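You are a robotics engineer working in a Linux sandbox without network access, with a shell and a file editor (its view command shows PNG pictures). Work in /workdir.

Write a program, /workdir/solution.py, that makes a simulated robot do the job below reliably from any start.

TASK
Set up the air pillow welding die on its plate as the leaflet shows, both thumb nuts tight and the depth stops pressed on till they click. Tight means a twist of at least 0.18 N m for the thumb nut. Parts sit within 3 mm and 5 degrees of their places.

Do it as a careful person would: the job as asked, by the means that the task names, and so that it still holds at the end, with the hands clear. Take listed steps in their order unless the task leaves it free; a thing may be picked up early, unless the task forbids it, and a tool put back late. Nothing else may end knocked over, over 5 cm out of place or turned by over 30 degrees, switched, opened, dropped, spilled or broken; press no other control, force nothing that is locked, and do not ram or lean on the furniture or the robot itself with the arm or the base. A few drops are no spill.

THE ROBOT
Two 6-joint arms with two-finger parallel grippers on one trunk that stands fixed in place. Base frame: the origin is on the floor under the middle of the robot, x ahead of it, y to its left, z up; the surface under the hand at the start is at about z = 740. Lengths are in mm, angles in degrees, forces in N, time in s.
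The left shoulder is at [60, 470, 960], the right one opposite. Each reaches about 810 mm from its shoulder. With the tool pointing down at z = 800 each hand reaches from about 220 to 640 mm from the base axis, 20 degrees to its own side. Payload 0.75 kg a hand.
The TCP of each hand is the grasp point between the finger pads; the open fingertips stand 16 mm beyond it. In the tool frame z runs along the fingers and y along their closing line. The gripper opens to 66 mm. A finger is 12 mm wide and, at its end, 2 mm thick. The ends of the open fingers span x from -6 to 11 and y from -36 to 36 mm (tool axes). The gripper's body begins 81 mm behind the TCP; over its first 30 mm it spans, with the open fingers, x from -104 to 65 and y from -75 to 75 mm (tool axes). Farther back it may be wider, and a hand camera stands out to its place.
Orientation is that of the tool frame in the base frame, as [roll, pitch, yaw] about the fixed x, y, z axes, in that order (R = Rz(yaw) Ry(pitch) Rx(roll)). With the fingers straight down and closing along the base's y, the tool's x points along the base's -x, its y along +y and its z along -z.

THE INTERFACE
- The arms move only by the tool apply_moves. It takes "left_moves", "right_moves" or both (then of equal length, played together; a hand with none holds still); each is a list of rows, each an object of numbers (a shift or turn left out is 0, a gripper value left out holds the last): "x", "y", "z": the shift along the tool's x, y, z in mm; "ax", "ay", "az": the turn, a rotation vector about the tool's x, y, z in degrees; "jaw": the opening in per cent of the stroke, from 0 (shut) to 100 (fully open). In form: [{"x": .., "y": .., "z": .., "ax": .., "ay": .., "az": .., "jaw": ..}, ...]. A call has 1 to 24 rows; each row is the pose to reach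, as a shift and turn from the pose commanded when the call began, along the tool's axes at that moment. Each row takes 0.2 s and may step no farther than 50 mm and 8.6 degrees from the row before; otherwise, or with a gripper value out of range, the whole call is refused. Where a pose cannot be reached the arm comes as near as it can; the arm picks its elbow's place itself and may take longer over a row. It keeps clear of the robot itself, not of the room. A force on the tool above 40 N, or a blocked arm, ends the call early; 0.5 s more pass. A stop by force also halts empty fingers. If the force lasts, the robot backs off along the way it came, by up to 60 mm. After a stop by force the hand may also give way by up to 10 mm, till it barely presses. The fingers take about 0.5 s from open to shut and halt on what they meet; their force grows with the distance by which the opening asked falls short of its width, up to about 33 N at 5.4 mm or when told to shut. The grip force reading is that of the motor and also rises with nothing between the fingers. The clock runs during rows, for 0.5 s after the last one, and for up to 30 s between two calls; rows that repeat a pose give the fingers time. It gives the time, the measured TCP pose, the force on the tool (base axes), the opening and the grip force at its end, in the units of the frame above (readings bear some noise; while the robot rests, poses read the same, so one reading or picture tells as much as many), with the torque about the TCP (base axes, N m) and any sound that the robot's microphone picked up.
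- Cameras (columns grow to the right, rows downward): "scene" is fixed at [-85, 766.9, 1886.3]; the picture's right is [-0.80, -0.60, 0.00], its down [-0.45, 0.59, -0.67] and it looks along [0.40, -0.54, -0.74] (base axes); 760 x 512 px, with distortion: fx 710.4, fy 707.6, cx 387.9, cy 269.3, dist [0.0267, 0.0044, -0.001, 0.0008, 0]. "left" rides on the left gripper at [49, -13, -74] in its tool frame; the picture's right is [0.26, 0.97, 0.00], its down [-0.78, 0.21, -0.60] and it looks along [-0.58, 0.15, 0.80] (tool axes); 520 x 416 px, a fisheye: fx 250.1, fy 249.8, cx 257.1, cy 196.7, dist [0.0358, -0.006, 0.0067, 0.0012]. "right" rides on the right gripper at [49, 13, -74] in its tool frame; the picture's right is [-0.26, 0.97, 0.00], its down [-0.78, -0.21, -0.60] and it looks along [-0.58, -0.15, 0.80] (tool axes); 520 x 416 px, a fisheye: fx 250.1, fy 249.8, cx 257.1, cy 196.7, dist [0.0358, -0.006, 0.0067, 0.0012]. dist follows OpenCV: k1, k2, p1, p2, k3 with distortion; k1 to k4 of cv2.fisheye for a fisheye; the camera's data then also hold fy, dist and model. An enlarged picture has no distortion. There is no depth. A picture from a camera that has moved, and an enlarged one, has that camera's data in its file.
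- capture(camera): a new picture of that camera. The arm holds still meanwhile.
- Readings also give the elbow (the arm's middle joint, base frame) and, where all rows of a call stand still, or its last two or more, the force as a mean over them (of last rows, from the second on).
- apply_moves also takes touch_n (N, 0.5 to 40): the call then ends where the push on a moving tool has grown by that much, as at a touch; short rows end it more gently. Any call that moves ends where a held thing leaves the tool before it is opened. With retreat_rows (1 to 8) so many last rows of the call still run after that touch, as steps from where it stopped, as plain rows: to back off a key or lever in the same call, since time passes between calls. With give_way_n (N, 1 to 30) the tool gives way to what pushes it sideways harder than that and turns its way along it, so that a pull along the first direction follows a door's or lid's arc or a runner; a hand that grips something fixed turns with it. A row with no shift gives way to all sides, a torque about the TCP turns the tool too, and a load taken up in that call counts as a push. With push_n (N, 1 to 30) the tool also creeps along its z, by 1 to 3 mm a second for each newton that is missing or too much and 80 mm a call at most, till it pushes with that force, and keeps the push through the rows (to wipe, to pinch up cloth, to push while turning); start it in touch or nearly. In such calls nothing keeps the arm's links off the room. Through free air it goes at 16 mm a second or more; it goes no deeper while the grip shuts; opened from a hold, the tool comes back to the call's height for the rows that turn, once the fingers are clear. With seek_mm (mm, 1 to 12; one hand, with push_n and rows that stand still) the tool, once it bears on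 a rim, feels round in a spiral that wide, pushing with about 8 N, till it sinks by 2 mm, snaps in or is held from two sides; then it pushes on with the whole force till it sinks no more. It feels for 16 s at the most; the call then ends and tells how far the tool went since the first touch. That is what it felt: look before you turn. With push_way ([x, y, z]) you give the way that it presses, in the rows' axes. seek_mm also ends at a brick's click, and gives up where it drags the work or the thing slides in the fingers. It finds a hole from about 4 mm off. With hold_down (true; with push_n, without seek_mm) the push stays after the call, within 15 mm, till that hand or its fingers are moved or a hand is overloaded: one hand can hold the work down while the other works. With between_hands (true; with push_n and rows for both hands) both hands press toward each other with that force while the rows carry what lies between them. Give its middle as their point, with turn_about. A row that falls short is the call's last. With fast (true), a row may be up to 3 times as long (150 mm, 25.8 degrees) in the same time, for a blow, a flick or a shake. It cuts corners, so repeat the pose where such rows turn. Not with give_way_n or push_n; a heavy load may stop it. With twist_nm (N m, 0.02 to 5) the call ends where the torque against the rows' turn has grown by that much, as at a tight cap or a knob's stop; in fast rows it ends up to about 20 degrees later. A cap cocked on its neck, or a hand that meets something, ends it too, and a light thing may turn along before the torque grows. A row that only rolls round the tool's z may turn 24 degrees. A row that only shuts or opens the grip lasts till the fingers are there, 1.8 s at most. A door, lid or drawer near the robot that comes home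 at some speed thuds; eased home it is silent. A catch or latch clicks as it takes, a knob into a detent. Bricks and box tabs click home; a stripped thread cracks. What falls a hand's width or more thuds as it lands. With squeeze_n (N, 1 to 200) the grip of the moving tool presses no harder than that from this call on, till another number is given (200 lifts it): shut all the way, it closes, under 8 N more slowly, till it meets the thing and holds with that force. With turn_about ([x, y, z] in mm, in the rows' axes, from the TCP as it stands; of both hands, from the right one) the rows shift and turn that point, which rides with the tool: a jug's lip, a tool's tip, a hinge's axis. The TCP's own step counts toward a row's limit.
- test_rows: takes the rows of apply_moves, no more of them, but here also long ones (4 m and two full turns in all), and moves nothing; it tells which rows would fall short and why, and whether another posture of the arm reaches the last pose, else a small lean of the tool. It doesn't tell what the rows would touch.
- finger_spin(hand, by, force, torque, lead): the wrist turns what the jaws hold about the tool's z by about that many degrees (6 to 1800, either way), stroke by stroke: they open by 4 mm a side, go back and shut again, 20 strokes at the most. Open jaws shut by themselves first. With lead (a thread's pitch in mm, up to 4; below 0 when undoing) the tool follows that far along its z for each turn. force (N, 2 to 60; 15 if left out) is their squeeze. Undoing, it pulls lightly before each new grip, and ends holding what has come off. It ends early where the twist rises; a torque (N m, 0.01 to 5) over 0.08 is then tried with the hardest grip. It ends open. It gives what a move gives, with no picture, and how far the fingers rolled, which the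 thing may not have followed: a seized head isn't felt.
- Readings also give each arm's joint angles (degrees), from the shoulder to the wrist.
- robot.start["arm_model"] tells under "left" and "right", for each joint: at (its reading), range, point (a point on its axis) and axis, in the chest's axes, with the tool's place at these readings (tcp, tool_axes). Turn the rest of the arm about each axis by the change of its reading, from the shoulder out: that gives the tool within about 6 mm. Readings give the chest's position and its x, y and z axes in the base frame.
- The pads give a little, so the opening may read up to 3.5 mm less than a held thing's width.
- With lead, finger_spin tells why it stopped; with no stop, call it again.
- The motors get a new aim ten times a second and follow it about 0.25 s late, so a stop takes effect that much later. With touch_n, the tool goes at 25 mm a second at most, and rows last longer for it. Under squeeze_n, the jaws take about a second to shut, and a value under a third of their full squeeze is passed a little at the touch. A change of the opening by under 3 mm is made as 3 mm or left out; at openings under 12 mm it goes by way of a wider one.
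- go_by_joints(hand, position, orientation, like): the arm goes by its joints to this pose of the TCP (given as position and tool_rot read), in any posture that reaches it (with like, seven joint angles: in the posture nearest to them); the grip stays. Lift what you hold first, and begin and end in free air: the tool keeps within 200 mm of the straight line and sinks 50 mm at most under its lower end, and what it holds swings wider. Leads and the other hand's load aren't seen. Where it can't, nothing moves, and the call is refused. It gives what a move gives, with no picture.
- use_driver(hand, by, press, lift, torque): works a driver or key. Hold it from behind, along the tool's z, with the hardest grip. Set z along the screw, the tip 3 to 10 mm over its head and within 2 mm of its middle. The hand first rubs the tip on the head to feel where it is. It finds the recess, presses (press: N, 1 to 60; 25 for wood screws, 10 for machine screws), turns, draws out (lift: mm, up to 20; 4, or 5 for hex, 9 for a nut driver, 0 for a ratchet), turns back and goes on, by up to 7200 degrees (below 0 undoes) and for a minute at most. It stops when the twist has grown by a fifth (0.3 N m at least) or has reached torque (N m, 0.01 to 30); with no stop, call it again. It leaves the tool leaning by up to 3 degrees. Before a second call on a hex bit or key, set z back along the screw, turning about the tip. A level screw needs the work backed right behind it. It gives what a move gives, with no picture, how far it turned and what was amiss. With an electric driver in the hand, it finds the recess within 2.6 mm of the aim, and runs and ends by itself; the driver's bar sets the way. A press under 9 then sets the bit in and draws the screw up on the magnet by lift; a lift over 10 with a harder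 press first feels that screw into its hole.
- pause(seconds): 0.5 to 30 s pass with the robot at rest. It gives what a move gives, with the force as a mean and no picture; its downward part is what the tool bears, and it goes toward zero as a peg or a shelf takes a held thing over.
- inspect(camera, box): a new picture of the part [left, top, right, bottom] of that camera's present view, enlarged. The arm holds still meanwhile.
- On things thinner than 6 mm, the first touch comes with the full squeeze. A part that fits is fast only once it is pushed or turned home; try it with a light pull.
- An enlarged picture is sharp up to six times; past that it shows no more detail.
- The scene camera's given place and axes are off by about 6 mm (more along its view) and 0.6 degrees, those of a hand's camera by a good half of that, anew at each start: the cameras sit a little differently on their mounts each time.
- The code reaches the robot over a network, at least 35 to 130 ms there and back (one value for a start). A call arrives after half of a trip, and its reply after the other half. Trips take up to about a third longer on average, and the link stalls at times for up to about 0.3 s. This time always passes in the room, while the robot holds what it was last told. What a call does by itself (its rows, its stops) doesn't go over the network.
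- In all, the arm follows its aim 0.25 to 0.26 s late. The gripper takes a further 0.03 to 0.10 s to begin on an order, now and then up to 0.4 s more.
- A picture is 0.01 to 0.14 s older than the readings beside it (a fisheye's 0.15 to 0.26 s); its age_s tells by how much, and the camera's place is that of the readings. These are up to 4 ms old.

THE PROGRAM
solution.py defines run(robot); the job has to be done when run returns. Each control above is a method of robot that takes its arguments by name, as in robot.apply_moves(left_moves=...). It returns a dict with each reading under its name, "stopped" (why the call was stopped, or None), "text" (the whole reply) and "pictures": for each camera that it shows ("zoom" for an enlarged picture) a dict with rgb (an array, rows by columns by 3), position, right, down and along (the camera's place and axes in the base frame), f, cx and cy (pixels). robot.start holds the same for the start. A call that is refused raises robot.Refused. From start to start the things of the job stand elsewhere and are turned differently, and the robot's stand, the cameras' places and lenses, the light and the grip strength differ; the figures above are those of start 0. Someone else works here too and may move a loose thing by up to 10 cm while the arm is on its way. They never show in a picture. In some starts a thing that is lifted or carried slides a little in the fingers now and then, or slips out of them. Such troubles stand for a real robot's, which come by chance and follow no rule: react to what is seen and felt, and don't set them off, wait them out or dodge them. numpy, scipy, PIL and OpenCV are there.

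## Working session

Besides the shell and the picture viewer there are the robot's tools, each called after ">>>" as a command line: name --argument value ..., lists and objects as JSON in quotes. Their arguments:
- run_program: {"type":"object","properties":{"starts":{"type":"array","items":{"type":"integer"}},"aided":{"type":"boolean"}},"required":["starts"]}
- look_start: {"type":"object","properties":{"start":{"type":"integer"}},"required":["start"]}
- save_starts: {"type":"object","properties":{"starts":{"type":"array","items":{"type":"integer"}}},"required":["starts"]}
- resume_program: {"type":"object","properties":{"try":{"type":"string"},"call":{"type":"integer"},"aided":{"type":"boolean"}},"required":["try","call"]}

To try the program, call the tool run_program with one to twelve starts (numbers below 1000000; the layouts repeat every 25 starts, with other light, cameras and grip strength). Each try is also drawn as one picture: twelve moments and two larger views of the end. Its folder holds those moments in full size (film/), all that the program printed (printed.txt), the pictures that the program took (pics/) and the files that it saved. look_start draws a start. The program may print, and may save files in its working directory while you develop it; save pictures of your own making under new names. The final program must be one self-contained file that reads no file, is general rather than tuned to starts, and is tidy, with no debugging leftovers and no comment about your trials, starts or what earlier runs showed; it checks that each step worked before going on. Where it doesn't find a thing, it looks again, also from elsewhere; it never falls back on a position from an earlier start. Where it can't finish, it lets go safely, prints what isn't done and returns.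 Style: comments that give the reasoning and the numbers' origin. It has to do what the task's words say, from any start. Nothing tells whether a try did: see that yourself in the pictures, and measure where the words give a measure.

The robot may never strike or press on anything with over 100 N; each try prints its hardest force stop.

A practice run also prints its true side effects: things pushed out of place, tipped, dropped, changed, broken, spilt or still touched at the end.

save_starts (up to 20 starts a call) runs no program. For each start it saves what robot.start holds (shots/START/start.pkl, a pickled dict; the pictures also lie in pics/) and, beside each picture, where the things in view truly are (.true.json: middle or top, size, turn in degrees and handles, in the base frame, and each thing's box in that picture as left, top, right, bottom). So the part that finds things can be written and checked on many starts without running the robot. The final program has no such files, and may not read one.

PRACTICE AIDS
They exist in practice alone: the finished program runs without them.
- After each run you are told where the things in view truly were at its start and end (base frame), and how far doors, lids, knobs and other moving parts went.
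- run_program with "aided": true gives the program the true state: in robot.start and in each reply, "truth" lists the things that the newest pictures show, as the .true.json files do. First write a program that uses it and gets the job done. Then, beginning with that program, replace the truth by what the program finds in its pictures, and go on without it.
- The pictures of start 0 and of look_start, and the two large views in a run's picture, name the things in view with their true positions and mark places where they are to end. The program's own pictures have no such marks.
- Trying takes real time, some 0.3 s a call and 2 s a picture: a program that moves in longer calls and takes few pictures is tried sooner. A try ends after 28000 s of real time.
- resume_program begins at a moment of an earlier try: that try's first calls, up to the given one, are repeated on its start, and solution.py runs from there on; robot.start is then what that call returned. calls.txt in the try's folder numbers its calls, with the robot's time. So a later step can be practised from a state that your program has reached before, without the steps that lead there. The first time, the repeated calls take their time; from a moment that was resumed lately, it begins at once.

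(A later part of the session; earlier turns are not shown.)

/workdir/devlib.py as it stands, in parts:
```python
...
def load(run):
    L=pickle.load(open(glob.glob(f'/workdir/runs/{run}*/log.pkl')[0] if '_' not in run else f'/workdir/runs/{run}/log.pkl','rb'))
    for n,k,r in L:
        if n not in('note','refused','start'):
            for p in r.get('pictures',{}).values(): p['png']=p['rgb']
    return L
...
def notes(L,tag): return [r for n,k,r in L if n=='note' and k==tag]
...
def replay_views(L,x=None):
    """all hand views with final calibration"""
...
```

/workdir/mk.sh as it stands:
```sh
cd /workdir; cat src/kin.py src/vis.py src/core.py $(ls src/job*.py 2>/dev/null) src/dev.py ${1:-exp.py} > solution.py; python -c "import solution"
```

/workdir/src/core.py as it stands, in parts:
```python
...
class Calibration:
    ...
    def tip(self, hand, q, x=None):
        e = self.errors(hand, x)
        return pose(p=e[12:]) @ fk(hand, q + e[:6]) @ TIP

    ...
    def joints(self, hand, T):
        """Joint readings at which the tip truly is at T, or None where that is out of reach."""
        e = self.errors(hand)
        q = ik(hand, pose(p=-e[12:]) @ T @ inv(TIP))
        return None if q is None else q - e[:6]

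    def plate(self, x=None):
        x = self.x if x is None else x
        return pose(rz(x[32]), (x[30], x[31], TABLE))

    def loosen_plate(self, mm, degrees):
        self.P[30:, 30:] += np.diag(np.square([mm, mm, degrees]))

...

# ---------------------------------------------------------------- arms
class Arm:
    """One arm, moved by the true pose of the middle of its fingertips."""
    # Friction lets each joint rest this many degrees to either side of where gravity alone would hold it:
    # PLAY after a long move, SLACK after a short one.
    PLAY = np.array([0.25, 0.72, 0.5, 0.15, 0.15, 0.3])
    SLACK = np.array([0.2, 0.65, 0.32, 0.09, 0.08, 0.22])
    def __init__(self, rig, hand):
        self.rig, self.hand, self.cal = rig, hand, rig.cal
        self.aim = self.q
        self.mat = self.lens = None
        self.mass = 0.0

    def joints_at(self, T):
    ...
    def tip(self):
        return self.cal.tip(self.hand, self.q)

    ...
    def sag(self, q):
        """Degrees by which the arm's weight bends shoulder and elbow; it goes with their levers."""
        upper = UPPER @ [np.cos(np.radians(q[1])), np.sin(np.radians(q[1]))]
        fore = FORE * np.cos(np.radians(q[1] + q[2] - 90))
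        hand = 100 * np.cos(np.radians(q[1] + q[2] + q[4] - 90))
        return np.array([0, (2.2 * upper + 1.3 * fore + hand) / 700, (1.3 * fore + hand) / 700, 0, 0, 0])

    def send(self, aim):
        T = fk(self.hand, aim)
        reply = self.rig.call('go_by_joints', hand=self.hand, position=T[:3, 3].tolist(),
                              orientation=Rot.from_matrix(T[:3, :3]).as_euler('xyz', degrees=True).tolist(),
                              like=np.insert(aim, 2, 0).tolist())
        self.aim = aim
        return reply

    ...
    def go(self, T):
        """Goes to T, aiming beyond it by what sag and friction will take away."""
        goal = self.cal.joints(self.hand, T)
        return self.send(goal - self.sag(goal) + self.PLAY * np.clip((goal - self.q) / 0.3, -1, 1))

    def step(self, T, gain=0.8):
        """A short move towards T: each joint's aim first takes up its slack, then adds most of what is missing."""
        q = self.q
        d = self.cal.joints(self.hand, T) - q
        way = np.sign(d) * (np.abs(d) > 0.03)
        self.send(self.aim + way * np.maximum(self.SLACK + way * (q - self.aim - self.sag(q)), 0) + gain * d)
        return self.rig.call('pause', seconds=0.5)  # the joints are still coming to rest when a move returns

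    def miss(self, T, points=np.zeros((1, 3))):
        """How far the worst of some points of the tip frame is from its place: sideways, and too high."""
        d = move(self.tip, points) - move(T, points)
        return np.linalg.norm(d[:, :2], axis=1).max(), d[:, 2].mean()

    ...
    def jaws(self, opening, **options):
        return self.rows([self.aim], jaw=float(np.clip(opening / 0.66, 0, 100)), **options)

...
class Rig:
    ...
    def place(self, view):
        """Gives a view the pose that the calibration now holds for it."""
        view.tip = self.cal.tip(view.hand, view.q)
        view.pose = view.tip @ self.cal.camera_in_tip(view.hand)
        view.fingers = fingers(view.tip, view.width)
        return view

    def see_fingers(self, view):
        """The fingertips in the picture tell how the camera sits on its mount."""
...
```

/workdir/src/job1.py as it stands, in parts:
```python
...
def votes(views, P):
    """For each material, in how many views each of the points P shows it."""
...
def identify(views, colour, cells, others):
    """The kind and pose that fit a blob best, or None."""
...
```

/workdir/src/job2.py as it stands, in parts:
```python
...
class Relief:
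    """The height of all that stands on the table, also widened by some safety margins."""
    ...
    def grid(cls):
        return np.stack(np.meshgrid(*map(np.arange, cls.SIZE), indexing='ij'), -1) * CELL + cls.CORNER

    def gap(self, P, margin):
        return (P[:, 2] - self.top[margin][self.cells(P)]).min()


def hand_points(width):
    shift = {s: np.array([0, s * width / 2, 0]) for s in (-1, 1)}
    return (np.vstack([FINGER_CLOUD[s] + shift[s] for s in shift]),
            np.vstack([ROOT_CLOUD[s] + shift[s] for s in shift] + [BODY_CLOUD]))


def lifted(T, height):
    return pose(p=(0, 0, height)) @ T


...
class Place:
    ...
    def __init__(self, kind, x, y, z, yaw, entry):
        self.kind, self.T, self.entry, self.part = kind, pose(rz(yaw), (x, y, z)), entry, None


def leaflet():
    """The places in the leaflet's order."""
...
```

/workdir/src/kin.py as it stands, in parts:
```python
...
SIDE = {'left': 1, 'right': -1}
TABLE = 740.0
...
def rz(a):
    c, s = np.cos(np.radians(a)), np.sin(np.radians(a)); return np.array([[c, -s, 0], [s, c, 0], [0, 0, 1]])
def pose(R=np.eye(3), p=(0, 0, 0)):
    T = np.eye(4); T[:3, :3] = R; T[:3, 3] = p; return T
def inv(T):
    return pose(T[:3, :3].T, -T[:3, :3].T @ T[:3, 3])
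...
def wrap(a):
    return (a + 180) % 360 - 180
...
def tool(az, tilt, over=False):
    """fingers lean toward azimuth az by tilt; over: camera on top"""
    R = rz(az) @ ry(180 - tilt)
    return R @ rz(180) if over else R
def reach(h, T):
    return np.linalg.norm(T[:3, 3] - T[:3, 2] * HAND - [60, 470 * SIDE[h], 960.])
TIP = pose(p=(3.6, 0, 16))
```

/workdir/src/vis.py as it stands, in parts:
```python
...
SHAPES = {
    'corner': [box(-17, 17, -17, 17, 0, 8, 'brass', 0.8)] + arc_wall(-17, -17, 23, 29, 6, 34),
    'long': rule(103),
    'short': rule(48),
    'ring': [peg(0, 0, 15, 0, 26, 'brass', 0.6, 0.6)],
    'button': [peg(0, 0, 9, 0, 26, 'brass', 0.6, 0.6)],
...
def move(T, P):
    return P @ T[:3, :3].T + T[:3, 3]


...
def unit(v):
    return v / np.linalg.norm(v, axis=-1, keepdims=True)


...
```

```bash
cd /workdir; cat src/dev.py devlib.py t10.py t11.py
```

```text
LOG=[]
class Spy:
    def __init__(s,robot): s.robot=robot; s.start=robot.start; s.Refused=robot.Refused; s.n=0; LOG.append(('start',{},robot.start))
    def __getattr__(s,n):
        def f(**k):
            try: r=getattr(s.robot,n)(**k)
            except s.Refused as e: LOG.append(('refused',k,str(e))); raise
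            s.n+=1; q=dict(r); q['n']=s.n
            if 'pictures' in q: q['pictures']={c:{a:(cv2.imencode('.png',b)[1] if a=='rgb' else b) for a,b in p.items()} for c,p in q['pictures'].items()}
            LOG.append((n,k,q)); return r
        return f
def note(tag,**k): LOG.append(('note',tag,k))
def run(robot):
    import traceback
    try: exp(Spy(robot))
    except Exception: traceback.print_exc(); print(traceback.format_exc()[-900:])
    finally: pickle.dump(LOG,open('log.pkl','wb'))
import sys,json,glob,time
exec(open('/workdir/src/kin.py').read()); exec(open('/workdir/src/vis.py').read())
np.set_printoptions(suppress=True,linewidth=200,precision=2)
def loadpic(p):
    c=json.load(open(p[:-4]+'.json')); c['rgb']=cv2.imread(p)[:,:,::-1]; return c
def draw(view,P,sc=1,col=(0,0,255),im=None):
    if im is None: im=cv2.resize(np.clip(view.rgb[:,:,::-1],0,255).astype(np.uint8),None,fx=sc,fy=sc,interpolation=cv2.INTER_CUBIC)
    for u in (view.project(P)+.5)*sc-.5: cv2.circle(im,(int(round(u[0]*8)),int(round(u[1]*8))),6,col,-1,cv2.LINE_AA,3)
    return im
def grid(ims,n,out='/workdir/pics/a.png'):
    h=max(i.shape[0] for i in ims); w=max(i.shape[1] for i in ims)
    ims=[np.pad(i,((0,h-i.shape[0]),(0,w-i.shape[1]),(0,0))) for i in ims]
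    while len(ims)%n: ims.append(np.zeros_like(ims[0]))
    cv2.imwrite(out,np.vstack([np.hstack(ims[i:i+n]) for i in range(0,len(ims),n)]))
def pics(L,tag=None,hand=None):
    out=[];t=None
    for i,(n,k,r,c) in enumerate(L):
        if n=='mark': t=k; continue
        if 'left_position' in r: last=r
        if n in('capture','inspect') and (tag is None or t==tag) and (hand is None or k['camera']==hand):
            out.append((k['camera'],list(r['pictures'].values())[0],last,i))
    return out
def fingers_at(T,width):
    return [(FINGERS[s],T@pose(p=(3.6,s*width/2,16))) for s in (-1,1)]
def show(fit,k=0,sc=2):
    view,Q,uv,n=fit.seen[k]
    im=cv2.resize(np.clip(view.rgb[:,:,::-1],0,255).astype(np.uint8),None,fx=sc,fy=sc,interpolation=cv2.INTER_CUBIC)
    at=view.project(move(fit.T,Q)); r=((at-uv)*n).sum(1)
    for a,u,e in zip(at,uv,r):
        cv2.circle(im,tuple(np.round(((a+.5)*sc-.5)*8).astype(int)),8,(0,255,255) if abs(e)<0.7 else (0,0,255),-1,cv2.LINE_AA,3)
    return im
def load(run):
    L=pickle.load(open(glob.glob(f'/workdir/runs/{run}*/log.pkl')[0] if '_' not in run else f'/workdir/runs/{run}/log.pkl','rb'))
    for n,k,r in L:
        if n not in('note','refused','start'):
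            for p in r.get('pictures',{}).values(): p['png']=p['rgb']
    return L
def pic(r):
    p=dict(list(r['pictures'].values())[0]); p['rgb']=cv2.imdecode(p['png'],1); return p
def notes(L,tag): return [r for n,k,r in L if n=='note' and k==tag]
exec(open('/workdir/src/core.py').read())
def replay_views(L,x=None):
    """all hand views with final calibration"""
    class R: start=L[0][2]
    rig=Rig(R); V=[]; rig.cal.x=x; mats={}
    for i,(n,k,r) in enumerate(L):
        if n in('note','refused'): continue
        if 'left_position' in r: rig.reading=r
        if n in('capture','inspect') and k['camera'] in SIDE:
            h=k['camera']; p=pic(r)
            if n=='capture':
                m=table_colour(p['rgb']); mats[h]=mats[h] if m is None else m
            v=View(p,mat=mats[h]); v.hand=h; v.width=rig.arms[h].width; v.q=rig.arms[h].joints_at(v.given@inv(rig.cal.mount[h])); v.i=i; v.n=r['n']; v.truth=r.get('truth')
            V.append(rig.place(v))
    return rig,V
exec(open('devlib.py').read()); exec(open('src/job1.py').read())
ims=[]; col={}
for run in ('009_start1','009_start2'):
    L=load(run); rig,V=replay_views(L,notes(L,'survey')[-1]['x'])
    V=[v for v in V if v.zoom<1.1]; V=V[1:11]+V[12:22]
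    X,Y=np.meshgrid(np.arange(220,820,2.),np.arange(-600,600,2.),indexing='ij')
    t=time.time(); P=np.stack([X,Y,0*X+TABLE+4],-1); vt=votes(V,P); print(time.time()-t)
    loc=move(inv(rig.cal.plate()),P); off=(np.abs(loc[...,0])>104)|(np.abs(loc[...,1])>176)
    for c in ('brass','blue','red','pale'):
        m=(vt[c]>1.2)&(vt['green']<0.25*vt[c])&(vt[c]>=np.max([vt[k] for k in('brass','blue','red')],0))&off
        m=cv2.morphologyEx(m.astype(np.uint8),cv2.MORPH_CLOSE,np.ones((3,3))); m=cv2.morphologyEx(m,cv2.MORPH_OPEN,np.ones((3,3)))
        n,lab=cv2.connectedComponents(m)
        for i in range(1,n):
            cells=P[lab==i][:,:2]
            if len(cells)<15: continue
            r=identify(V,c,cells,[(SHAPES['plate'],rig.cal.plate())])
            if r is None: print(c,cells.mean(0),len(cells),None); continue
            f,kind=r; print(kind,f.T[:3,3],'%.0f'%twist(f.T)[5],'%.2f %d'%(f.share,f.count),'mad %.2f'%np.median(np.abs(f.res)))
            for v,Q,uv,nn in f.seen[:1]:
                cc=v.project(f.T[:3,3]+[0,0,12]).astype(int); im=show(f,0,3); cc=np.clip(cc*3,110,np.array(im.shape[1::-1])-110); ims.append(im[cc[1]-110:cc[1]+110,cc[0]-110:cc[0]+110])
    print(time.time()-t)
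grid(ims[:42],7)
exec(open('devlib.py').read()); t=time.time(); exec(open('src/job1.py').read()); exec(open('src/job2.py').read()); print(time.time()-t)
K={'corner rule':'corner','long rule':'long','short rule':'short','clamp bar':'bar','valve ring':'ring','quilting button':'button','thumb nut':'nut','depth stop':'stop'}
for s in range(20):
    st=pickle.load(open(f'shots/{s}/start.pkl','rb')); cal=Calibration(st); PT=pose(p=(360,0,740))
    th={}
    for f in glob.glob(f'shots/{s}/pics/*.true.json'):
        for x in json.load(open(f))['things']:
            if x['name'] in K: th[tuple(x['centre'])]=(K[x['name']],pose(rz(x['yaw']+90*(x['name']=='clamp bar')),x['centre'][:2]+[740]))
    parts=list(th.values()); placed=[]; line=''; t=time.time()
    for pl in leaflet():
        best=(Carry(np.inf),None); takeable=False
        for i,(k,T) in enumerate(parts):
            if k!=pl.kind: continue
            P=Planner(cal,Relief([p for j,p in enumerate(parts) if j!=i]+placed+[('plate',PT)]))
            takes=P.ways(k,T,14); takeable|=bool(takes)
            if not takes: line+=' !NOTAKE(%s %s)'%(k,T[:2,3])
            c=best_carry(takes,P.ways(k,PT@pl.T,7,[(h,x) for h in SIDE for x in HOLDS[k][:1 if k=='nut' else 99]]))
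            if c.cost<best[0].cost or best[1] is None: best=(c,i)
        c,i=best
        if i is not None: parts.pop(i); line+=' %s:%s'%(pl.kind[:2],'-' if c.hand is None else '%s%d/%.1f'%(c.hand[0],c.hold.tilt,c.cost))
        placed.append((pl.kind,PT@pl.T))
    print(s,line,'%.0fs'%(time.time()-t))
```

View /workdir/start0/pics/000_scene.png

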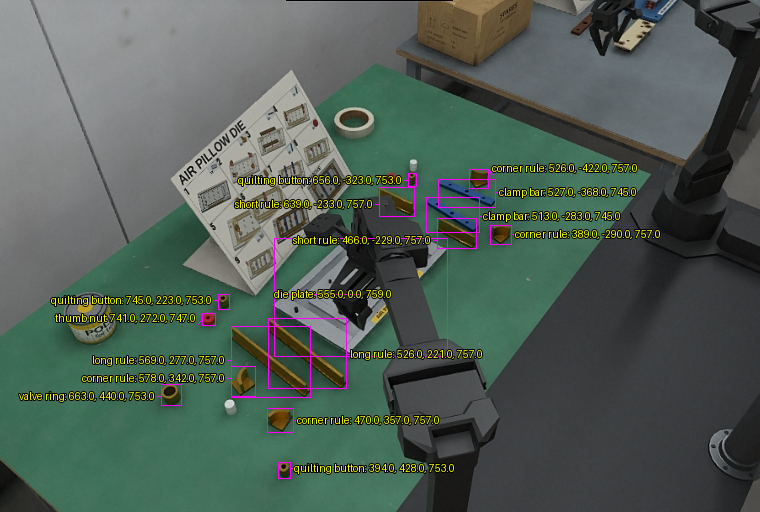

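```bash
cd /workdir; cat exp.py; ls runs pics; ls runs/009_start1 runs/009_start1/pics | head -70; cat runs/009_start1/calls.txt | head -30
```

```text
def exp(robot):
    rig=Rig(robot); h='left'; a=rig.arms[h]; s=1
    rig.arms['right'].go(pose(tool(0,0),[280,-480,960]))
    rng=np.random.default_rng(1)
    for p,az,t in [((300,120,860),0,0),((400,0,860),-90,5),((430,130,860),45,0)]:
        for mode in ('step','run12','run30','rows12'):
            T=pose(tool(az*s,t),np.array(p)+rng.normal(0,3,3))
            up=pose(p=(0,0,40))@T; a.go(up)
            goal=a.cal.joints(h,T)
            if mode=='step':
                a.go(T)
                for i in range(10):
                    rig.call('pause',seconds=.5); q=a.q; note('servo',p=p,mode=mode,miss=a.miss(T),i=i)
                    d=goal-q; e=q-a.aim-a.sag(q)
                    # slack left before the joint starts to move
                    slack=np.maximum(0.85*a.PLAY*[.8,1.05,.7,.5,.4,.8]+np.sign(d)*e,0)*np.sign(d)*(np.abs(d)>.03)
                    a.send(a.aim+slack+0.8*d)
            else:
                L=int(mode[-2:]); back=a.cal.joints(h,pose(p=(0,0,L))@T)-goal
                way=np.where(np.abs(back)>.05,-np.sign(back),1)
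                aim=goal-a.sag(goal)+way*a.PLAY
                off=back-way*(2*a.PLAY+0.3)
                for i in range(7):
                    a.send(aim+off)
                    if mode[:3]=='run': a.send(aim)
                    else: a.rows([aim+off*f for f in (.75,.5,.3,.15,.05,0)])
                    rig.call('pause',seconds=.5); note('servo',p=p,mode=mode,miss=a.miss(T),i=i,dq=goal-a.q)
                    aim=aim+(goal-a.q)*(1 if i==0 else .6)
pics:
a.png
b.png
m0.png
m1.png

runs:
002_start17
003_start1
003_start10
003_start11
003_start15
004_start0
005_start14
006_start11
007_start11
008_start0
008_start16
008_start3
009_start1
009_start2
010_start1
011_start1
012_start1
runs/009_start1:
calls.txt
film
film.png
log.pkl
pics
printed.txt
solution.py

runs/009_start1/pics:
000_left.json
000_left.png
000_right.json
000_right.png
000_scene.json
000_scene.png
005_left.json
005_left.png
007_zoom.json
007_zoom.png
010_left.json
010_left.png
013_left.json
013_left.png
015_left.json
015_left.png
017_left.json
017_left.png
020_left.json
020_left.png
022_left.json
022_left.png
024_left.json
024_left.png
027_left.json
027_left.png
029_left.json
029_left.png
031_left.json
031_left.png
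209_right.json
209_right.png
211_zoom.json
211_zoom.png
214_right.json
214_right.png
216_right.json
216_right.png
218_right.json
218_right.png
221_right.json
221_right.png
223_right.json
223_right.png
225_right.json
225_right.png
227_right.json
227_right.png
229_right.json
229_right.png
232_right.json
232_right.png
234_right.json
234_right.png
1 1.9 s go_by_joints
2 4.1 s go_by_joints
3 5.1 s go_by_joints
4 5.5 s capture
5 6.7 s apply_moves
6 6.8 s inspect
7 8.2 s apply_moves
8 9.1 s go_by_joints
9 9.6 s capture
10 11.1 s go_by_joints
11 11.6 s capture
12 12.8 s go_by_joints
13 13.2 s capture
14 14.5 s go_by_joints
15 14.9 s capture
16 16.8 s go_by_joints
17 17.2 s capture
18 19.0 s go_by_joints
19 19.5 s capture
20 20.7 s go_by_joints
21 21.2 s capture
22 22.9 s go_by_joints
23 23.3 s capture
24 25.3 s go_by_joints
25 25.8 s capture
26 27.7 s go_by_joints
27 28.1 s capture
28 30.1 s go_by_joints
29 31.1 s go_by_joints
30 32.0 s go_by_joints
```

```bash
cd /workdir; cat mont.py; python mont.py pics/a.png 4 0.62 $(for s in 1 2 3 4 5 6 7 8 9 10 11 12; do ls shots/$s/pics/*scene.png; done); python - <<'E'
import json,glob,pickle,numpy as np
names={}
for s in range(20):
    st=pickle.load(open(f'shots/{s}/start.pkl','rb'))
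    th={}
    for f in glob.glob(f'shots/{s}/pics/*.true.json'):
        for x in json.load(open(f))['things']: th[tuple(x['centre'])]=x
    pl=[x for x in th.values() if x['name']=='die plate']
    print(s,st['left_position'],st['right_position'],[(x['centre'],x['yaw']) for x in pl],[(x['name'],x['centre'],x['size']) for x in th.values() if x['name'] not in('corner rule','long rule','short rule','clamp bar','valve ring','quilting button','thumb nut','depth stop','die plate')])
E
```

```text
import sys,cv2,numpy as np
out=sys.argv[1]; n=int(sys.argv[2]); sc=float(sys.argv[3])
ims=[cv2.imread(f) for f in sys.argv[4:]]
ims=[cv2.resize(i,None,fx=sc,fy=sc,interpolation=cv2.INTER_AREA if sc<1 else cv2.INTER_CUBIC) for i in ims]
h=max(i.shape[0] for i in ims); w=max(i.shape[1] for i in ims)
ims=[np.pad(i,((0,h-i.shape[0]),(0,w-i.shape[1]),(0,0))) for i in ims]
for i,f in zip(ims,sys.argv[4:]): cv2.putText(i,f.split('/')[-1][:-4],(3,12),0,0.4,(0,255,255),1)
while len(ims)%n: ims.append(np.zeros_like(ims[0]))
cv2.imwrite(out,np.vstack([np.hstack(ims[i:i+n]) for i in range(0,len(ims),n)]))
0 [341.9, 240.5, 1043.7] [372.2, -655.6, 1060.6] [([555.0, 0.0, 759.0], -90.0)] []
1 [374.7, 245.5, 1072.6] [279.8, -72.1, 1075.3] [([555.0, 0.0, 759.0], -90.0)] []
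2 [349.4, 229.3, 1049.0] [345.0, -68.9, 988.4] [([555.0, 0.0, 759.0], -90.0)] []
3 [352.2, 226.9, 1076.0] [336.2, -105.2, 983.6] [([555.0, 0.0, 759.0], -90.0)] []
4 [359.0, 213.1, 975.6] [347.5, -54.9, 979.4] [([555.0, 0.0, 759.0], -90.0)] []
5 [391.2, 267.0, 1020.8] [340.4, -88.4, 1030.0] [([555.0, 0.0, 759.0], -90.0)] []
6 [368.4, 197.0, 992.3] [366.5, -664.9, 1040.8] [([555.0, 0.0, 759.0], -90.0)] []
7 [353.6, 223.4, 1007.0] [337.9, -99.6, 1010.5] [([555.0, 0.0, 759.0], -90.0)] []
8 [357.8, 215.8, 1062.8] [343.9, -74.6, 1021.5] [([555.0, 0.0, 759.0], -90.0)] []
9 [344.6, 236.8, 989.0] [338.9, -96.1, 1021.5] [([555.0, 0.0, 759.0], -90.0)] []
10 [435.8, 322.6, 1049.6] [279.1, -75.0, 1063.3] [([555.0, 0.0, 759.0], -90.0)] []
11 [401.4, 253.7, 1001.8] [345.4, -67.0, 989.0] [([555.0, 0.0, 759.0], -90.0)] []
12 [393.1, 296.2, 1050.3] [281.2, -63.9, 1072.7] [([555.0, 0.0, 759.0], -90.0)] []
13 [381.9, 255.1, 1016.2] [281.3, -62.6, 1059.3] [([555.0, 0.0, 759.0], -90.0)] []
14 [357.1, 216.7, 972.8] [284.2, -46.1, 1064.8] [([555.0, 0.0, 759.0], -90.0)] []
15 [367.4, 199.3, 1004.2] [348.0, -45.8, 981.5] [([555.0, 0.0, 759.0], -90.0)] []
16 [302.9, 183.9, 1080.0] [342.7, -79.7, 974.9] [([555.0, 0.0, 759.0], -90.0)] []
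17 [340.5, 242.3, 1041.5] [348.9, -44.0, 1027.2] [([555.0, 0.0, 759.0], -90.0)] []
18 [446.6, 305.2, 1020.2] [371.2, -656.3, 1037.1] [([555.0, 0.0, 759.0], -90.0)] []
19 [372.6, 239.4, 972.8] [339.9, -92.1, 1004.2] [([555.0, 0.0, 759.0], -90.0)] []
```

View /workdir/pics/a.png

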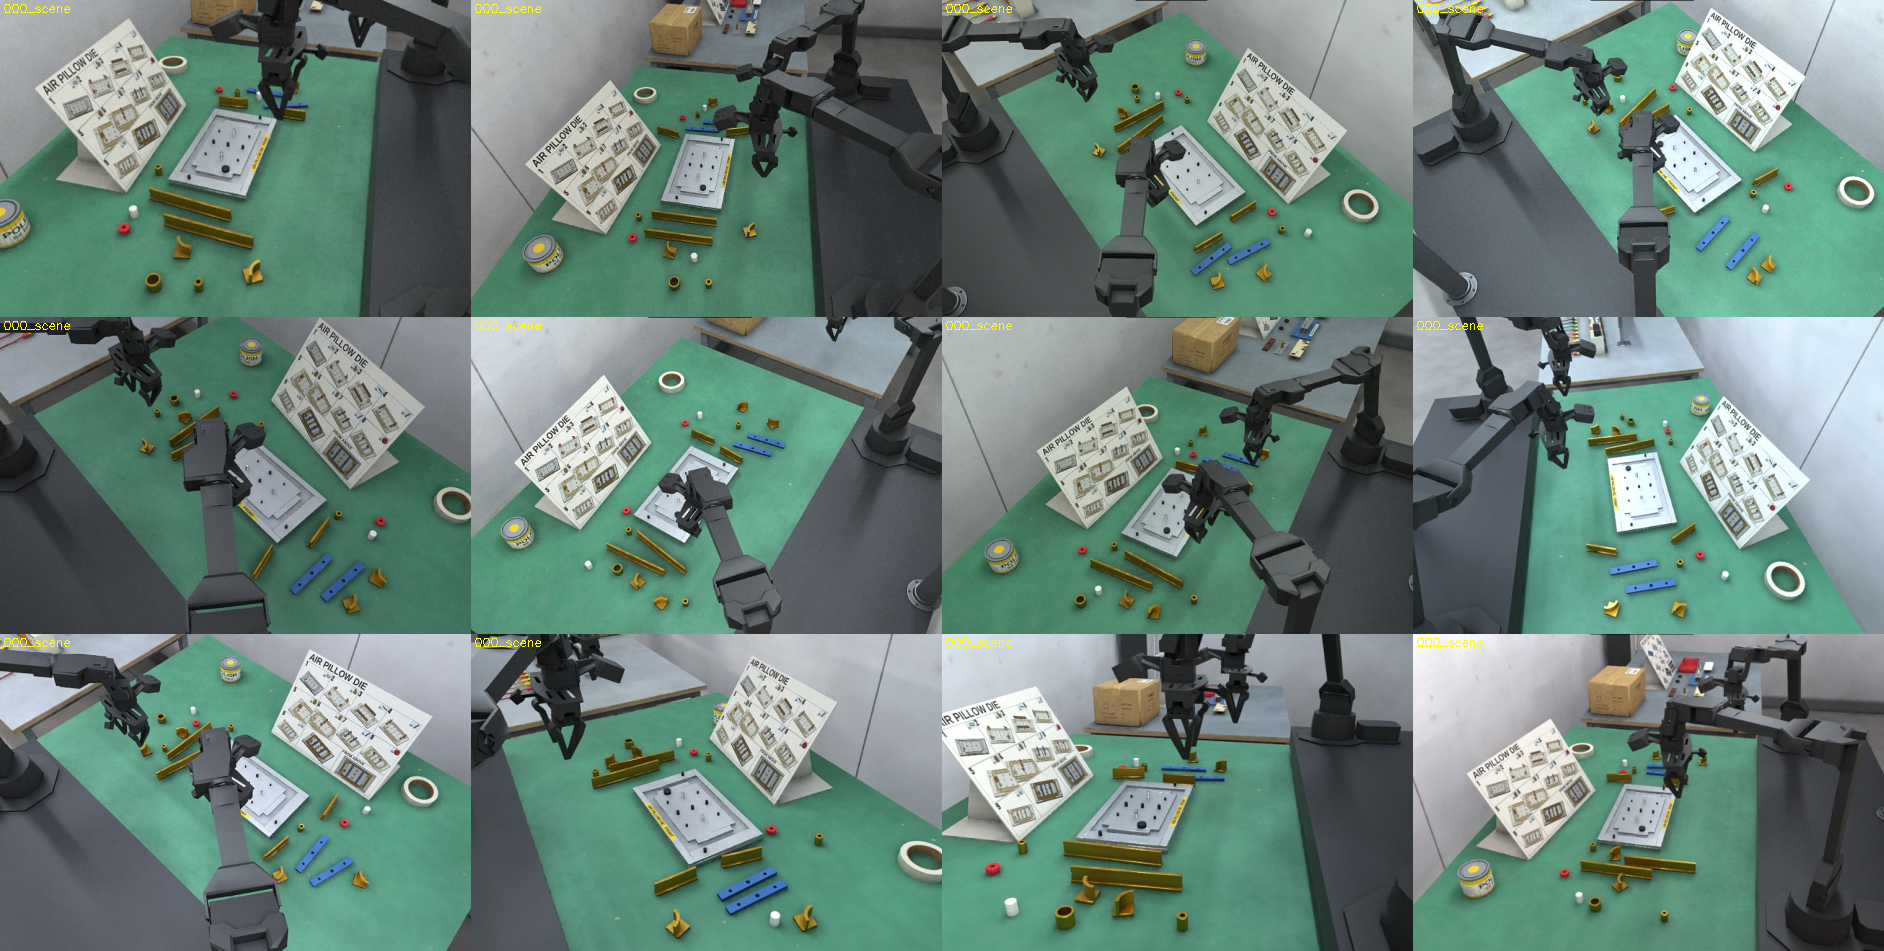

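```bash
cd /workdir; python - <<'E'
import re
s=open('src/core.py').read()
s=s.replace("""        self.aim = self.q
        self.mat = self.lens = None
        self.mass = 0.0
""","""        self.aim = self.goal = self.q
        self.mat = self.lens = None
""")
s=s.replace("""        goal = self.cal.joints(self.hand, T)
        return self.send(goal - self.sag(goal) + self.PLAY * np.clip((goal - self.q) / 0.3, -1, 1))
""","""        self.goal = goal = self.joints_for(T)
        return self.send(goal - self.sag(goal) + self.PLAY * np.clip((goal - self.q) / 0.3, -1, 1))
""")
s=s.replace("""    def step(self, T, gain=0.8):
        \"\"\"A short move towards T: each joint's aim first takes up its slack, then adds most of what is missing.\"\"\"
        q = self.q
        d = self.cal.joints(self.hand, T) - q
        way = np.sign(d) * (np.abs(d) > 0.03)
        self.send(self.aim + way * np.maximum(self.SLACK + way * (q - self.aim - self.sag(q)), 0) + gain * d)
""","""    def step(self, T):
        \"\"\"A short move to T: each joint's aim takes up its slack, then adds the way and most of the last miss.\"\"\"
        q, goal = self.q, self.joints_for(T)
        d = goal - self.goal + 0.8 * (self.goal - q)
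        way = np.sign(d) * (np.abs(d) > 0.03)
        self.goal = goal
        self.send(self.aim + way * np.maximum(self.SLACK + way * (q - self.aim - self.sag(q)), 0) + d)
""")
s=s.replace("""    def send(self, aim):""","""    def joints_for(self, T):
        q = self.cal.joints(self.hand, T)
        if q is None:
            raise Trouble('a pose is out of reach')
        return q

    def send(self, aim):""")
s=s.replace("""# ---------------------------------------------------------------- arms
""","""# ---------------------------------------------------------------- arms
class Trouble(Exception):
    \"\"\"A step did not work out.\"\"\"


""")
open('src/core.py','w').write(s)
s=open('src/job2.py').read()
s=s.replace("self.kind, self.T, self.entry, self.part = kind, pose(rz(yaw), (x, y, z)), entry, None","self.kind, self.T, self.entry, self.seat = kind, pose(rz(yaw), (x, y, z)), entry, None")
open('src/job2.py','w').write(s)
E
cat > src/job3.py <<'E'


# ---------------------------------------------------------------- the bench
class Part:
    def __init__(self, kind, T):
        self.kind, self.T = kind, T


def alone(kind):
    return [(SHAPES[kind], np.eye(4))]


def stand(hand, x, y, z, azimuth=0, tilt=0):
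    """A pose given for the left hand, mirrored for the right one."""
    return pose(tool(azimuth * SIDE[hand], tilt), (x, y * SIDE[hand], z))


PARK = (280, 480, 960)
PLATE_LOOKS = [(350, 150, 950), (440, 250, 950), (500, 130, 860, -45), (480, 140, 880, -130), (520, 40, 880, -60, 25)]
TABLE_LOOKS = [(560, 270, 950), (680, 330, 900, -20, 30), (600, 430, 930, 0, 15), (470, 440, 950), (330, 430, 950),
               (300, 280, 950, 20)]


class Bench:
    """What stands where, and how the arms get about without touching it."""
    def __init__(self, robot):
        self.rig = Rig(robot)
        self.cal, self.arms = self.rig.cal, self.rig.arms
        self.loose, self.places = [], leaflet()
        self.clutter = self.free = self.home = None

    def seated(self):
        return [(p.kind, self.cal.plate() @ p.seat) for p in self.places if p.seat is not None]

    def bodies(self, skip=None, plate=True):
        return ([(p.kind, p.T) for p in self.loose if p is not skip] + self.seated()
                + [('plate', self.cal.plate())] * plate)

    def shapes(self, point, skip=None, plate=True):
        """The bodies that may hide something around a point."""
        return [(SHAPES[kind], T) for kind, T in self.bodies(skip, plate) if np.linalg.norm(T[:3, 3] - point) < 300]

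    def relief(self, skip=None):
        return Relief(self.bodies(skip), self.clutter)

    def see_plate(self, views, held=()):
        fit = self.rig.see_plate(views, alone('plate'), self.shapes(self.cal.plate()[:3, 3], plate=False) + list(held))
        note('plate', share=fit.share, count=fit.count, x=self.cal.x.copy())  # dev
        return fit.share > 0.5 and fit.count > 40

    def find_plate(self, view):
        """Searches a picture for a pale rectangle of the plate's size with mat around it."""
        P = np.dstack([Relief.grid()[::3, ::3], np.full((150, 234), TABLE + 14)])
        seen, scores = votes([view], P), []
        offsets = np.stack(np.meshgrid(*[np.arange(-38, 39) * 3 * CELL] * 2, indexing='ij'), -1)
        for yaw in range(-90, 90, 4):
            out = (np.abs(offsets @ rz(yaw)[:2, :2]) - [100, 172]).max(-1)
            score = sum(cv2.filter2D(image, -1, mask / mask.sum(), borderType=cv2.BORDER_CONSTANT) for image, mask in (
                (seen['pale'] + seen['brass'] - seen['green'], (out < 0) & (out > -40)),
                (seen['green'] - seen['pale'], (out > 0) & (out < 25))))
            scores.append((score.max(), *P[np.unravel_index(score.argmax(), score.shape)][:2], yaw))
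        before = self.cal.x.copy(), self.cal.P.copy()
        self.cal.x[30:] = max(scores)[1:]
        self.cal.P[30:], self.cal.P[:, 30:] = 0, 0
        self.cal.loosen_plate(20, 5)
        if not self.see_plate([view]):
            self.cal.x, self.cal.P = before
            return False
        # Only the dark boss, or the valve ring on it, tells the plate's ends apart.
        boss = votes([view], move(self.cal.plate(), np.array([[[-26, 99, 24], [26, -99, 24]]])))['pale'][0]
        self.cal.x[32] = wrap(self.cal.x[32] + 180 * (boss[0] > boss[1]))
        return True

    def calibrate_cameras(self):
        for hand, arm in self.arms.items():
            arm.go(stand(hand, *PARK))
        for arm in self.arms.values():
            arm.jaws(66)
            self.rig.see_fingers(arm.look())
            arm.jaws(20)
            self.rig.see_fingers(arm.look(arm.tip[:3, 3], 60))
            arm.jaws(66)

    def survey(self):
        """Looks at the plate, which also calibrates the arms, and then over all the table."""
        views = []
        for hand, arm in self.arms.items():
            for look in PLATE_LOOKS + TABLE_LOOKS:
                arm.go(stand(hand, *look))
                views.append(arm.look())
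                if self.home is None:
                    self.home = self.cal.plate() if self.find_plate(views[-1]) else None
                elif look in PLATE_LOOKS:
                    self.see_plate(views[-1:])
            arm.go(stand(hand, *PARK))
        if self.home is None:
            raise Trouble('the plate is not to be seen')
        self.home = self.cal.plate()
        self.scan([self.rig.place(view) for view in views])

    def scan(self, views):
        """Finds the loose parts, the bare mat and the clutter: a spot is taken if no view shows mat there."""
        P = np.dstack([Relief.grid(), np.full(Relief.SIZE, TABLE + 4)])
        seen = votes(views, P)
        off_plate = (np.abs(move(inv(self.cal.plate()), P)[..., :2]) > [104, 176]).any(-1)
        against = {'brass': ('green', 'blue', 'red'), 'blue': ('green', 'red'), 'red': ('green', 'blue'), 'pale': ('green', 'blue', 'red', 'brass')}
        self.loose = []
        for colour, rivals in against.items():
            mask = (seen[colour] > 1.2) & (sum(seen[r] for r in rivals) < 0.25 * seen[colour]) & off_plate
            mask = cv2.morphologyEx(mask.astype(np.uint8), cv2.MORPH_CLOSE, np.ones((3, 3)))
            count, label = cv2.connectedComponents(cv2.morphologyEx(mask, cv2.MORPH_OPEN, np.ones((3, 3))))
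            for cells in (P[label == i][:, :2] for i in range(1, count)):
                found = identify(views, colour, cells, self.shapes(np.r_[cells[0], TABLE])) if 15 < len(cells) < 2000 else None
                note('blob', colour=colour, at=cells.mean(0), n=len(cells), found=found and (found[1], found[0].share, found[0].count))  # dev
                if found and found[0].share > 0.55:
                    self.loose.append(Part(found[1], found[0].T))
        known = Relief(self.bodies()).top[24] > TABLE + 1
        self.free = (seen['green'] > 0.5) | known
        other = (sum(seen.values()) > 0.8) & ~self.free & (P[..., 0] > 320) & (np.abs(P[..., 1]) < 560)
        inward = cv2.distanceTransform(cv2.morphologyEx(other.astype(np.uint8), cv2.MORPH_OPEN, np.ones((3, 3))), cv2.DIST_L2, 3)
        # An unknown thing is taken to be as high as a part at its edge, and to rise inward as the leaflet does.
        self.clutter = (TABLE + np.minimum(34 * (inward > 0) + 2.5 * CELL * inward, 300)).astype(np.float32)

    def travel(self, arm, T, load=np.zeros((0, 3)), skip=None):
        """Goes to T by the joints, over higher waypoints where the straight way would come too low."""
        for other in self.arms.values():
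            if other is not arm and np.linalg.norm(other.tip[:3, 3] - stand(other.hand, *PARK)[:3, 3]) > 30:
                self.follow(other, stand(other.hand, *PARK), np.zeros((0, 3)), skip)
        self.follow(arm, T, load, skip)

    def follow(self, arm, T, load, skip):
        relief, points = self.relief(skip), np.vstack([*hand_points(arm.width), load])[::3]

        def clear(a, b):
            qa, qb = arm.joints_for(a), arm.joints_for(b)
            between = np.linspace(qa, qb, int(np.abs(qb - qa).max() / 1.5) + 3)[1:-1]
            return min(relief.gap(move(self.cal.tip(arm.hand, q), points), 12) for q in between) > 12

        def raised(a, height):
            """Higher, and as much nearer to the shoulder as the arm's length calls for."""
            a, inward = lifted(a, height), unit(np.r_[[60, 470 * SIDE[arm.hand]] - a[:2, 3], 0])
            while reach(arm.hand, a @ inv(TIP)) > 590:
                a = pose(p=5 * inward) @ a
            return a

        here = arm.tip
        for up, down in ((0, 0), (0, 25), (25, 0), (25, 25), (50, 50), (90, 90), (140, 140)):
            stops = [here] + [raised(here, up)] * (up > 0) + [raised(T, down)] * (down > 0) + [T]
            if clear(stops[up > 0], stops[-1 - (down > 0)]):
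                break
        for stop in stops[1:]:
            if arm.go(stop)['stopped']:
                raise Trouble('the arm was stopped on its way')
E
cat > src/dev.py <<'E'

LOG=[]; SPY=[]
class Spy:
    def __init__(s,robot,n=0): s.robot=robot; s.start=robot.start; s.Refused=robot.Refused; s.n=n; LOG.append(('start',{},robot.start)); SPY.append(s)
    def __getattr__(s,n):
        def f(**k):
            try: r=getattr(s.robot,n)(**k)
            except s.Refused as e: LOG.append(('refused',k,str(e))); raise
            s.n+=1; q=dict(r); q['n']=s.n
            if 'pictures' in q: q['pictures']={c:{a:(cv2.imencode('.png',b)[1] if a=='rgb' else b) for a,b in p.items()} for c,p in q['pictures'].items()}
            LOG.append((n,k,q)); return r
        return f
def note(tag,**k): k['call']=SPY[0].n if SPY else 0; LOG.append(('note',tag,k))
def freeze(job):
    import zlib
    rig=job.rig; keep=rig.robot,rig.reading,[a.lens for a in rig.arms.values()]
    rig.robot=None; rig.reading={k:v for k,v in rig.reading.items() if k not in('pictures','truth')}
    for a in rig.arms.values():
        if a.lens is not None: a.lens=dict(a.lens,rgb=np.zeros_like(a.lens['rgb']))
    b=zlib.compress(pickle.dumps(job)); rig.robot,rig.reading=keep[:2]
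    for a,l in zip(rig.arms.values(),keep[2]): a.lens=l
    return b
def thaw(b,robot=None):
    import zlib,io
    class U(pickle.Unpickler):
        def find_class(s,m,n): return globals()[n] if n in globals() and not m.startswith('numpy') else super().find_class(m,n)
    job=U(io.BytesIO(zlib.decompress(b))).load(); job.rig.robot=robot
    return job
def checkpoint(job,name): note('ck',name=name,state=freeze(job))
def run(robot):
    import traceback
    try: exp(Spy(robot,RESUME_CALL))
    except Exception: print(traceback.format_exc()[-900:])
    finally: pickle.dump(LOG,open('log.pkl','wb'))
RESUME_CALL=0; STATE=None
E
cat > exp.py <<'E'

def exp(robot):
    b=Bench(robot); b.calibrate_cameras(); b.survey(); checkpoint(b,'survey')
    print(b.cal.x[30:],len(b.loose),sorted(p.kind for p in b.loose))
E
sh mk.sh; python - <<'E'
import sys; sys.path.insert(0,'/workdir')
s=open('/workdir/devlib.py').read()
s=s.replace("exec(open('/workdir/src/kin.py').read()); exec(open('/workdir/src/vis.py').read())","for _f in ['kin','vis','core']+sorted(f.split('/')[-1][:-3] for f in glob.glob('/workdir/src/job*.py'))+['dev']: exec(compile(open(f'/workdir/src/{_f}.py').read(),_f,'exec'))").replace("exec(open('/workdir/src/core.py').read())\n","")
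open('/workdir/devlib.py','w').write(s)
E
cat > t12.py <<'E'
exec(open('devlib.py').read())
for run in ('009_start1','009_start2'):
    L=load(run); rig,V=replay_views(L,np.zeros(33))
    class R: start=L[0][2]
    for k in (7,8):
        b=Bench(R); t=time.time(); v=b.rig.place([v for v in V if v.zoom<1.1][k]); print(v.tip[:3,3],b.find_plate(v),b.cal.x[30:],time.time()-t)
    rig,V=replay_views(L,notes(L,'survey')[-1]['x']); V=[v for v in V if v.zoom<1.1]; V=V[1:11]+V[12:22]
    b.cal.x=rig.cal.x; t=time.time(); LOG.clear(); b.scan(V); print(time.time()-t,len(b.loose))
    for k in notes(LOG,'blob'): print(k['colour'],k['at'],k['n'],k['found'])
    cv2.imwrite(f'pics/{run}.png',np.dstack([np.clip((b.relief().top[2]-740)*5,0,255),b.free*100,np.clip(b.clutter-740,0,255)]).astype(np.uint8)[::-1,::-1])
E
python t12.py; python mont.py pics/a.png 2 1 pics/009_start1.png pics/009_start2.png
```

```text
[351.15 145.19 950.39] True [ 553.51   -1.19 -179.86] 0.44625377655029297
[505.13 128.83 862.58] True [ 556.43    1.57 -179.1 ] 0.4930431842803955
9.588355302810669 17
brass [379.43 372.68] 308 ('corner', 0.8285714285714286, 87)
brass [ 425.61 -209.52] 436 ('short', 0.7484276729559748, 119)
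brass [500.6  303.04] 974 ('long', 0.7937062937062938, 227)
brass [ 448.75 -380.79] 314 ('corner', 0.8064516129032258, 75)
brass [470.24 430.86] 49 ('button', 0.8409090909090909, 37)
brass [569.53 241.39] 940 ('long', 0.9924242424242424, 262)
brass [533.64 361.14] 326 ('corner', 0.8913043478260869, 82)
brass [ 546.49 -424.4 ] 324 ('corner', 0.9423076923076923, 98)
brass [555.04 453.61] 189 ('ring', 0.9661016949152542, 57)
brass [ 613.43 -221.97] 441 ('short', 0.9323308270676691, 124)
brass [ 621.28 -284.78] 67 ('button', 1.0, 49)
brass [693.14 151.61] 56 ('button', 0.92, 46)
brass [780.9  -94.36] 297 ('short', 0.20353982300884957, 23)
brass [792.14 -45.93] 29 None
brass [805.26  49.06] 277 ('short', 0.13793103448275862, 16)
brass [874.68 426.31] 111 ('short', 0.25663716814159293, 29)
blue [ 400.56 -285.86] 71 None
blue [ 420. -276.] 9 None
blue [ 458.92 -266.95] 156 None
blue [ 534.12 -331.07] 642 ('bar', 0.7177914110429447, 117)
blue [ 502.35 -248.95] 130 None
red [680.61 347.11] 161 ('nut', 0.9215686274509803, 47)
red [ 690.54 -296.14] 157 ('nut', 0.9795918367346939, 48)
pale [ 373.92 -698.22] 73 None
pale [ 438. -699.] 6 None
pale [ 546.9  -291.89] 73 ('stop', 1.0, 46)
pale [ 564.52 -697.06] 62 None
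pale [660. 129.] 30 None
pale [ 662. -101.] 42 None
pale [683.47 298.36] 90 ('stop', 1.0, 51)
pale [810.77  48.03] 12466 None
pale [ 891.14 -412.14] 1227 None
pale [904.39 436.18] 758 None
[350.48 144.18 950.86] True [554.26  -4.7  178.95] 0.49828076362609863
[503.06 128.09 863.02] True [556.19  -0.53 179.48] 0.5131814479827881
7.953788757324219 18
brass [356.11 236.32] 318 ('corner', 0.8137254901960784, 83)
brass [ 361.28 -322.47] 317 ('corner', 0.8217821782178217, 83)
brass [ 451.73 -219.5 ] 444 ('short', 0.8072289156626506, 134)
brass [446.81 418.14] 57 ('button', 0.813953488372093, 35)
brass [562.21 230.13] 932 ('long', 0.9249146757679181, 271)
brass [563.19 296.99] 966 ('long', 0.8785942492012779, 275)
brass [536.87 435.07] 190 ('ring', 0.9354838709677419, 58)
brass [574.12 344.16] 327 ('corner', 0.8674698795180723, 72)
brass [ 590.58 -409.32] 319 ('corner', 1.0, 91)
brass [ 640.46 -305.68] 56 ('button', 1.0, 49)
brass [ 729.69 -163.91] 491 ('short', 0.9629629629629629, 130)
brass [703.78 249.75] 63 ('button', 0.9795918367346939, 48)
brass [775.16 -24.01] 255 ('short', 0.16363636363636364, 18)
brass [783. -77.] 24 None
brass [794.64  16.73] 22 None
brass [816.41 120.86] 137 None
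brass [872.87 426.5 ] 129 ('short', 0.23478260869565218, 27)
blue [ 534.66 -271.6 ] 695 ('bar', 1.0, 177)
blue [ 598.03 -218.78] 689 ('bar', 0.8636363636363636, 152)
red [698.06 321.54] 157 ('nut', 1.0, 57)
red [ 701.19 -277.66] 165 ('nut', 1.0, 52)
pale [ 393. -698.] 156 None
pale [500.95 351.24] 74 ('stop', 1.0, 42)
pale [ 563.97 -696.2 ] 71 None
pale [ 618.99 -360.76] 89 ('stop', 1.0, 43)
pale [ 662. -129.] 12 None
pale [817.58 101.13] 11464 None
pale [ 895.38 -412.05] 1439 None
pale [904.87 430.65] 857 None
pale [ 939.14 -427.14] 21 None
```

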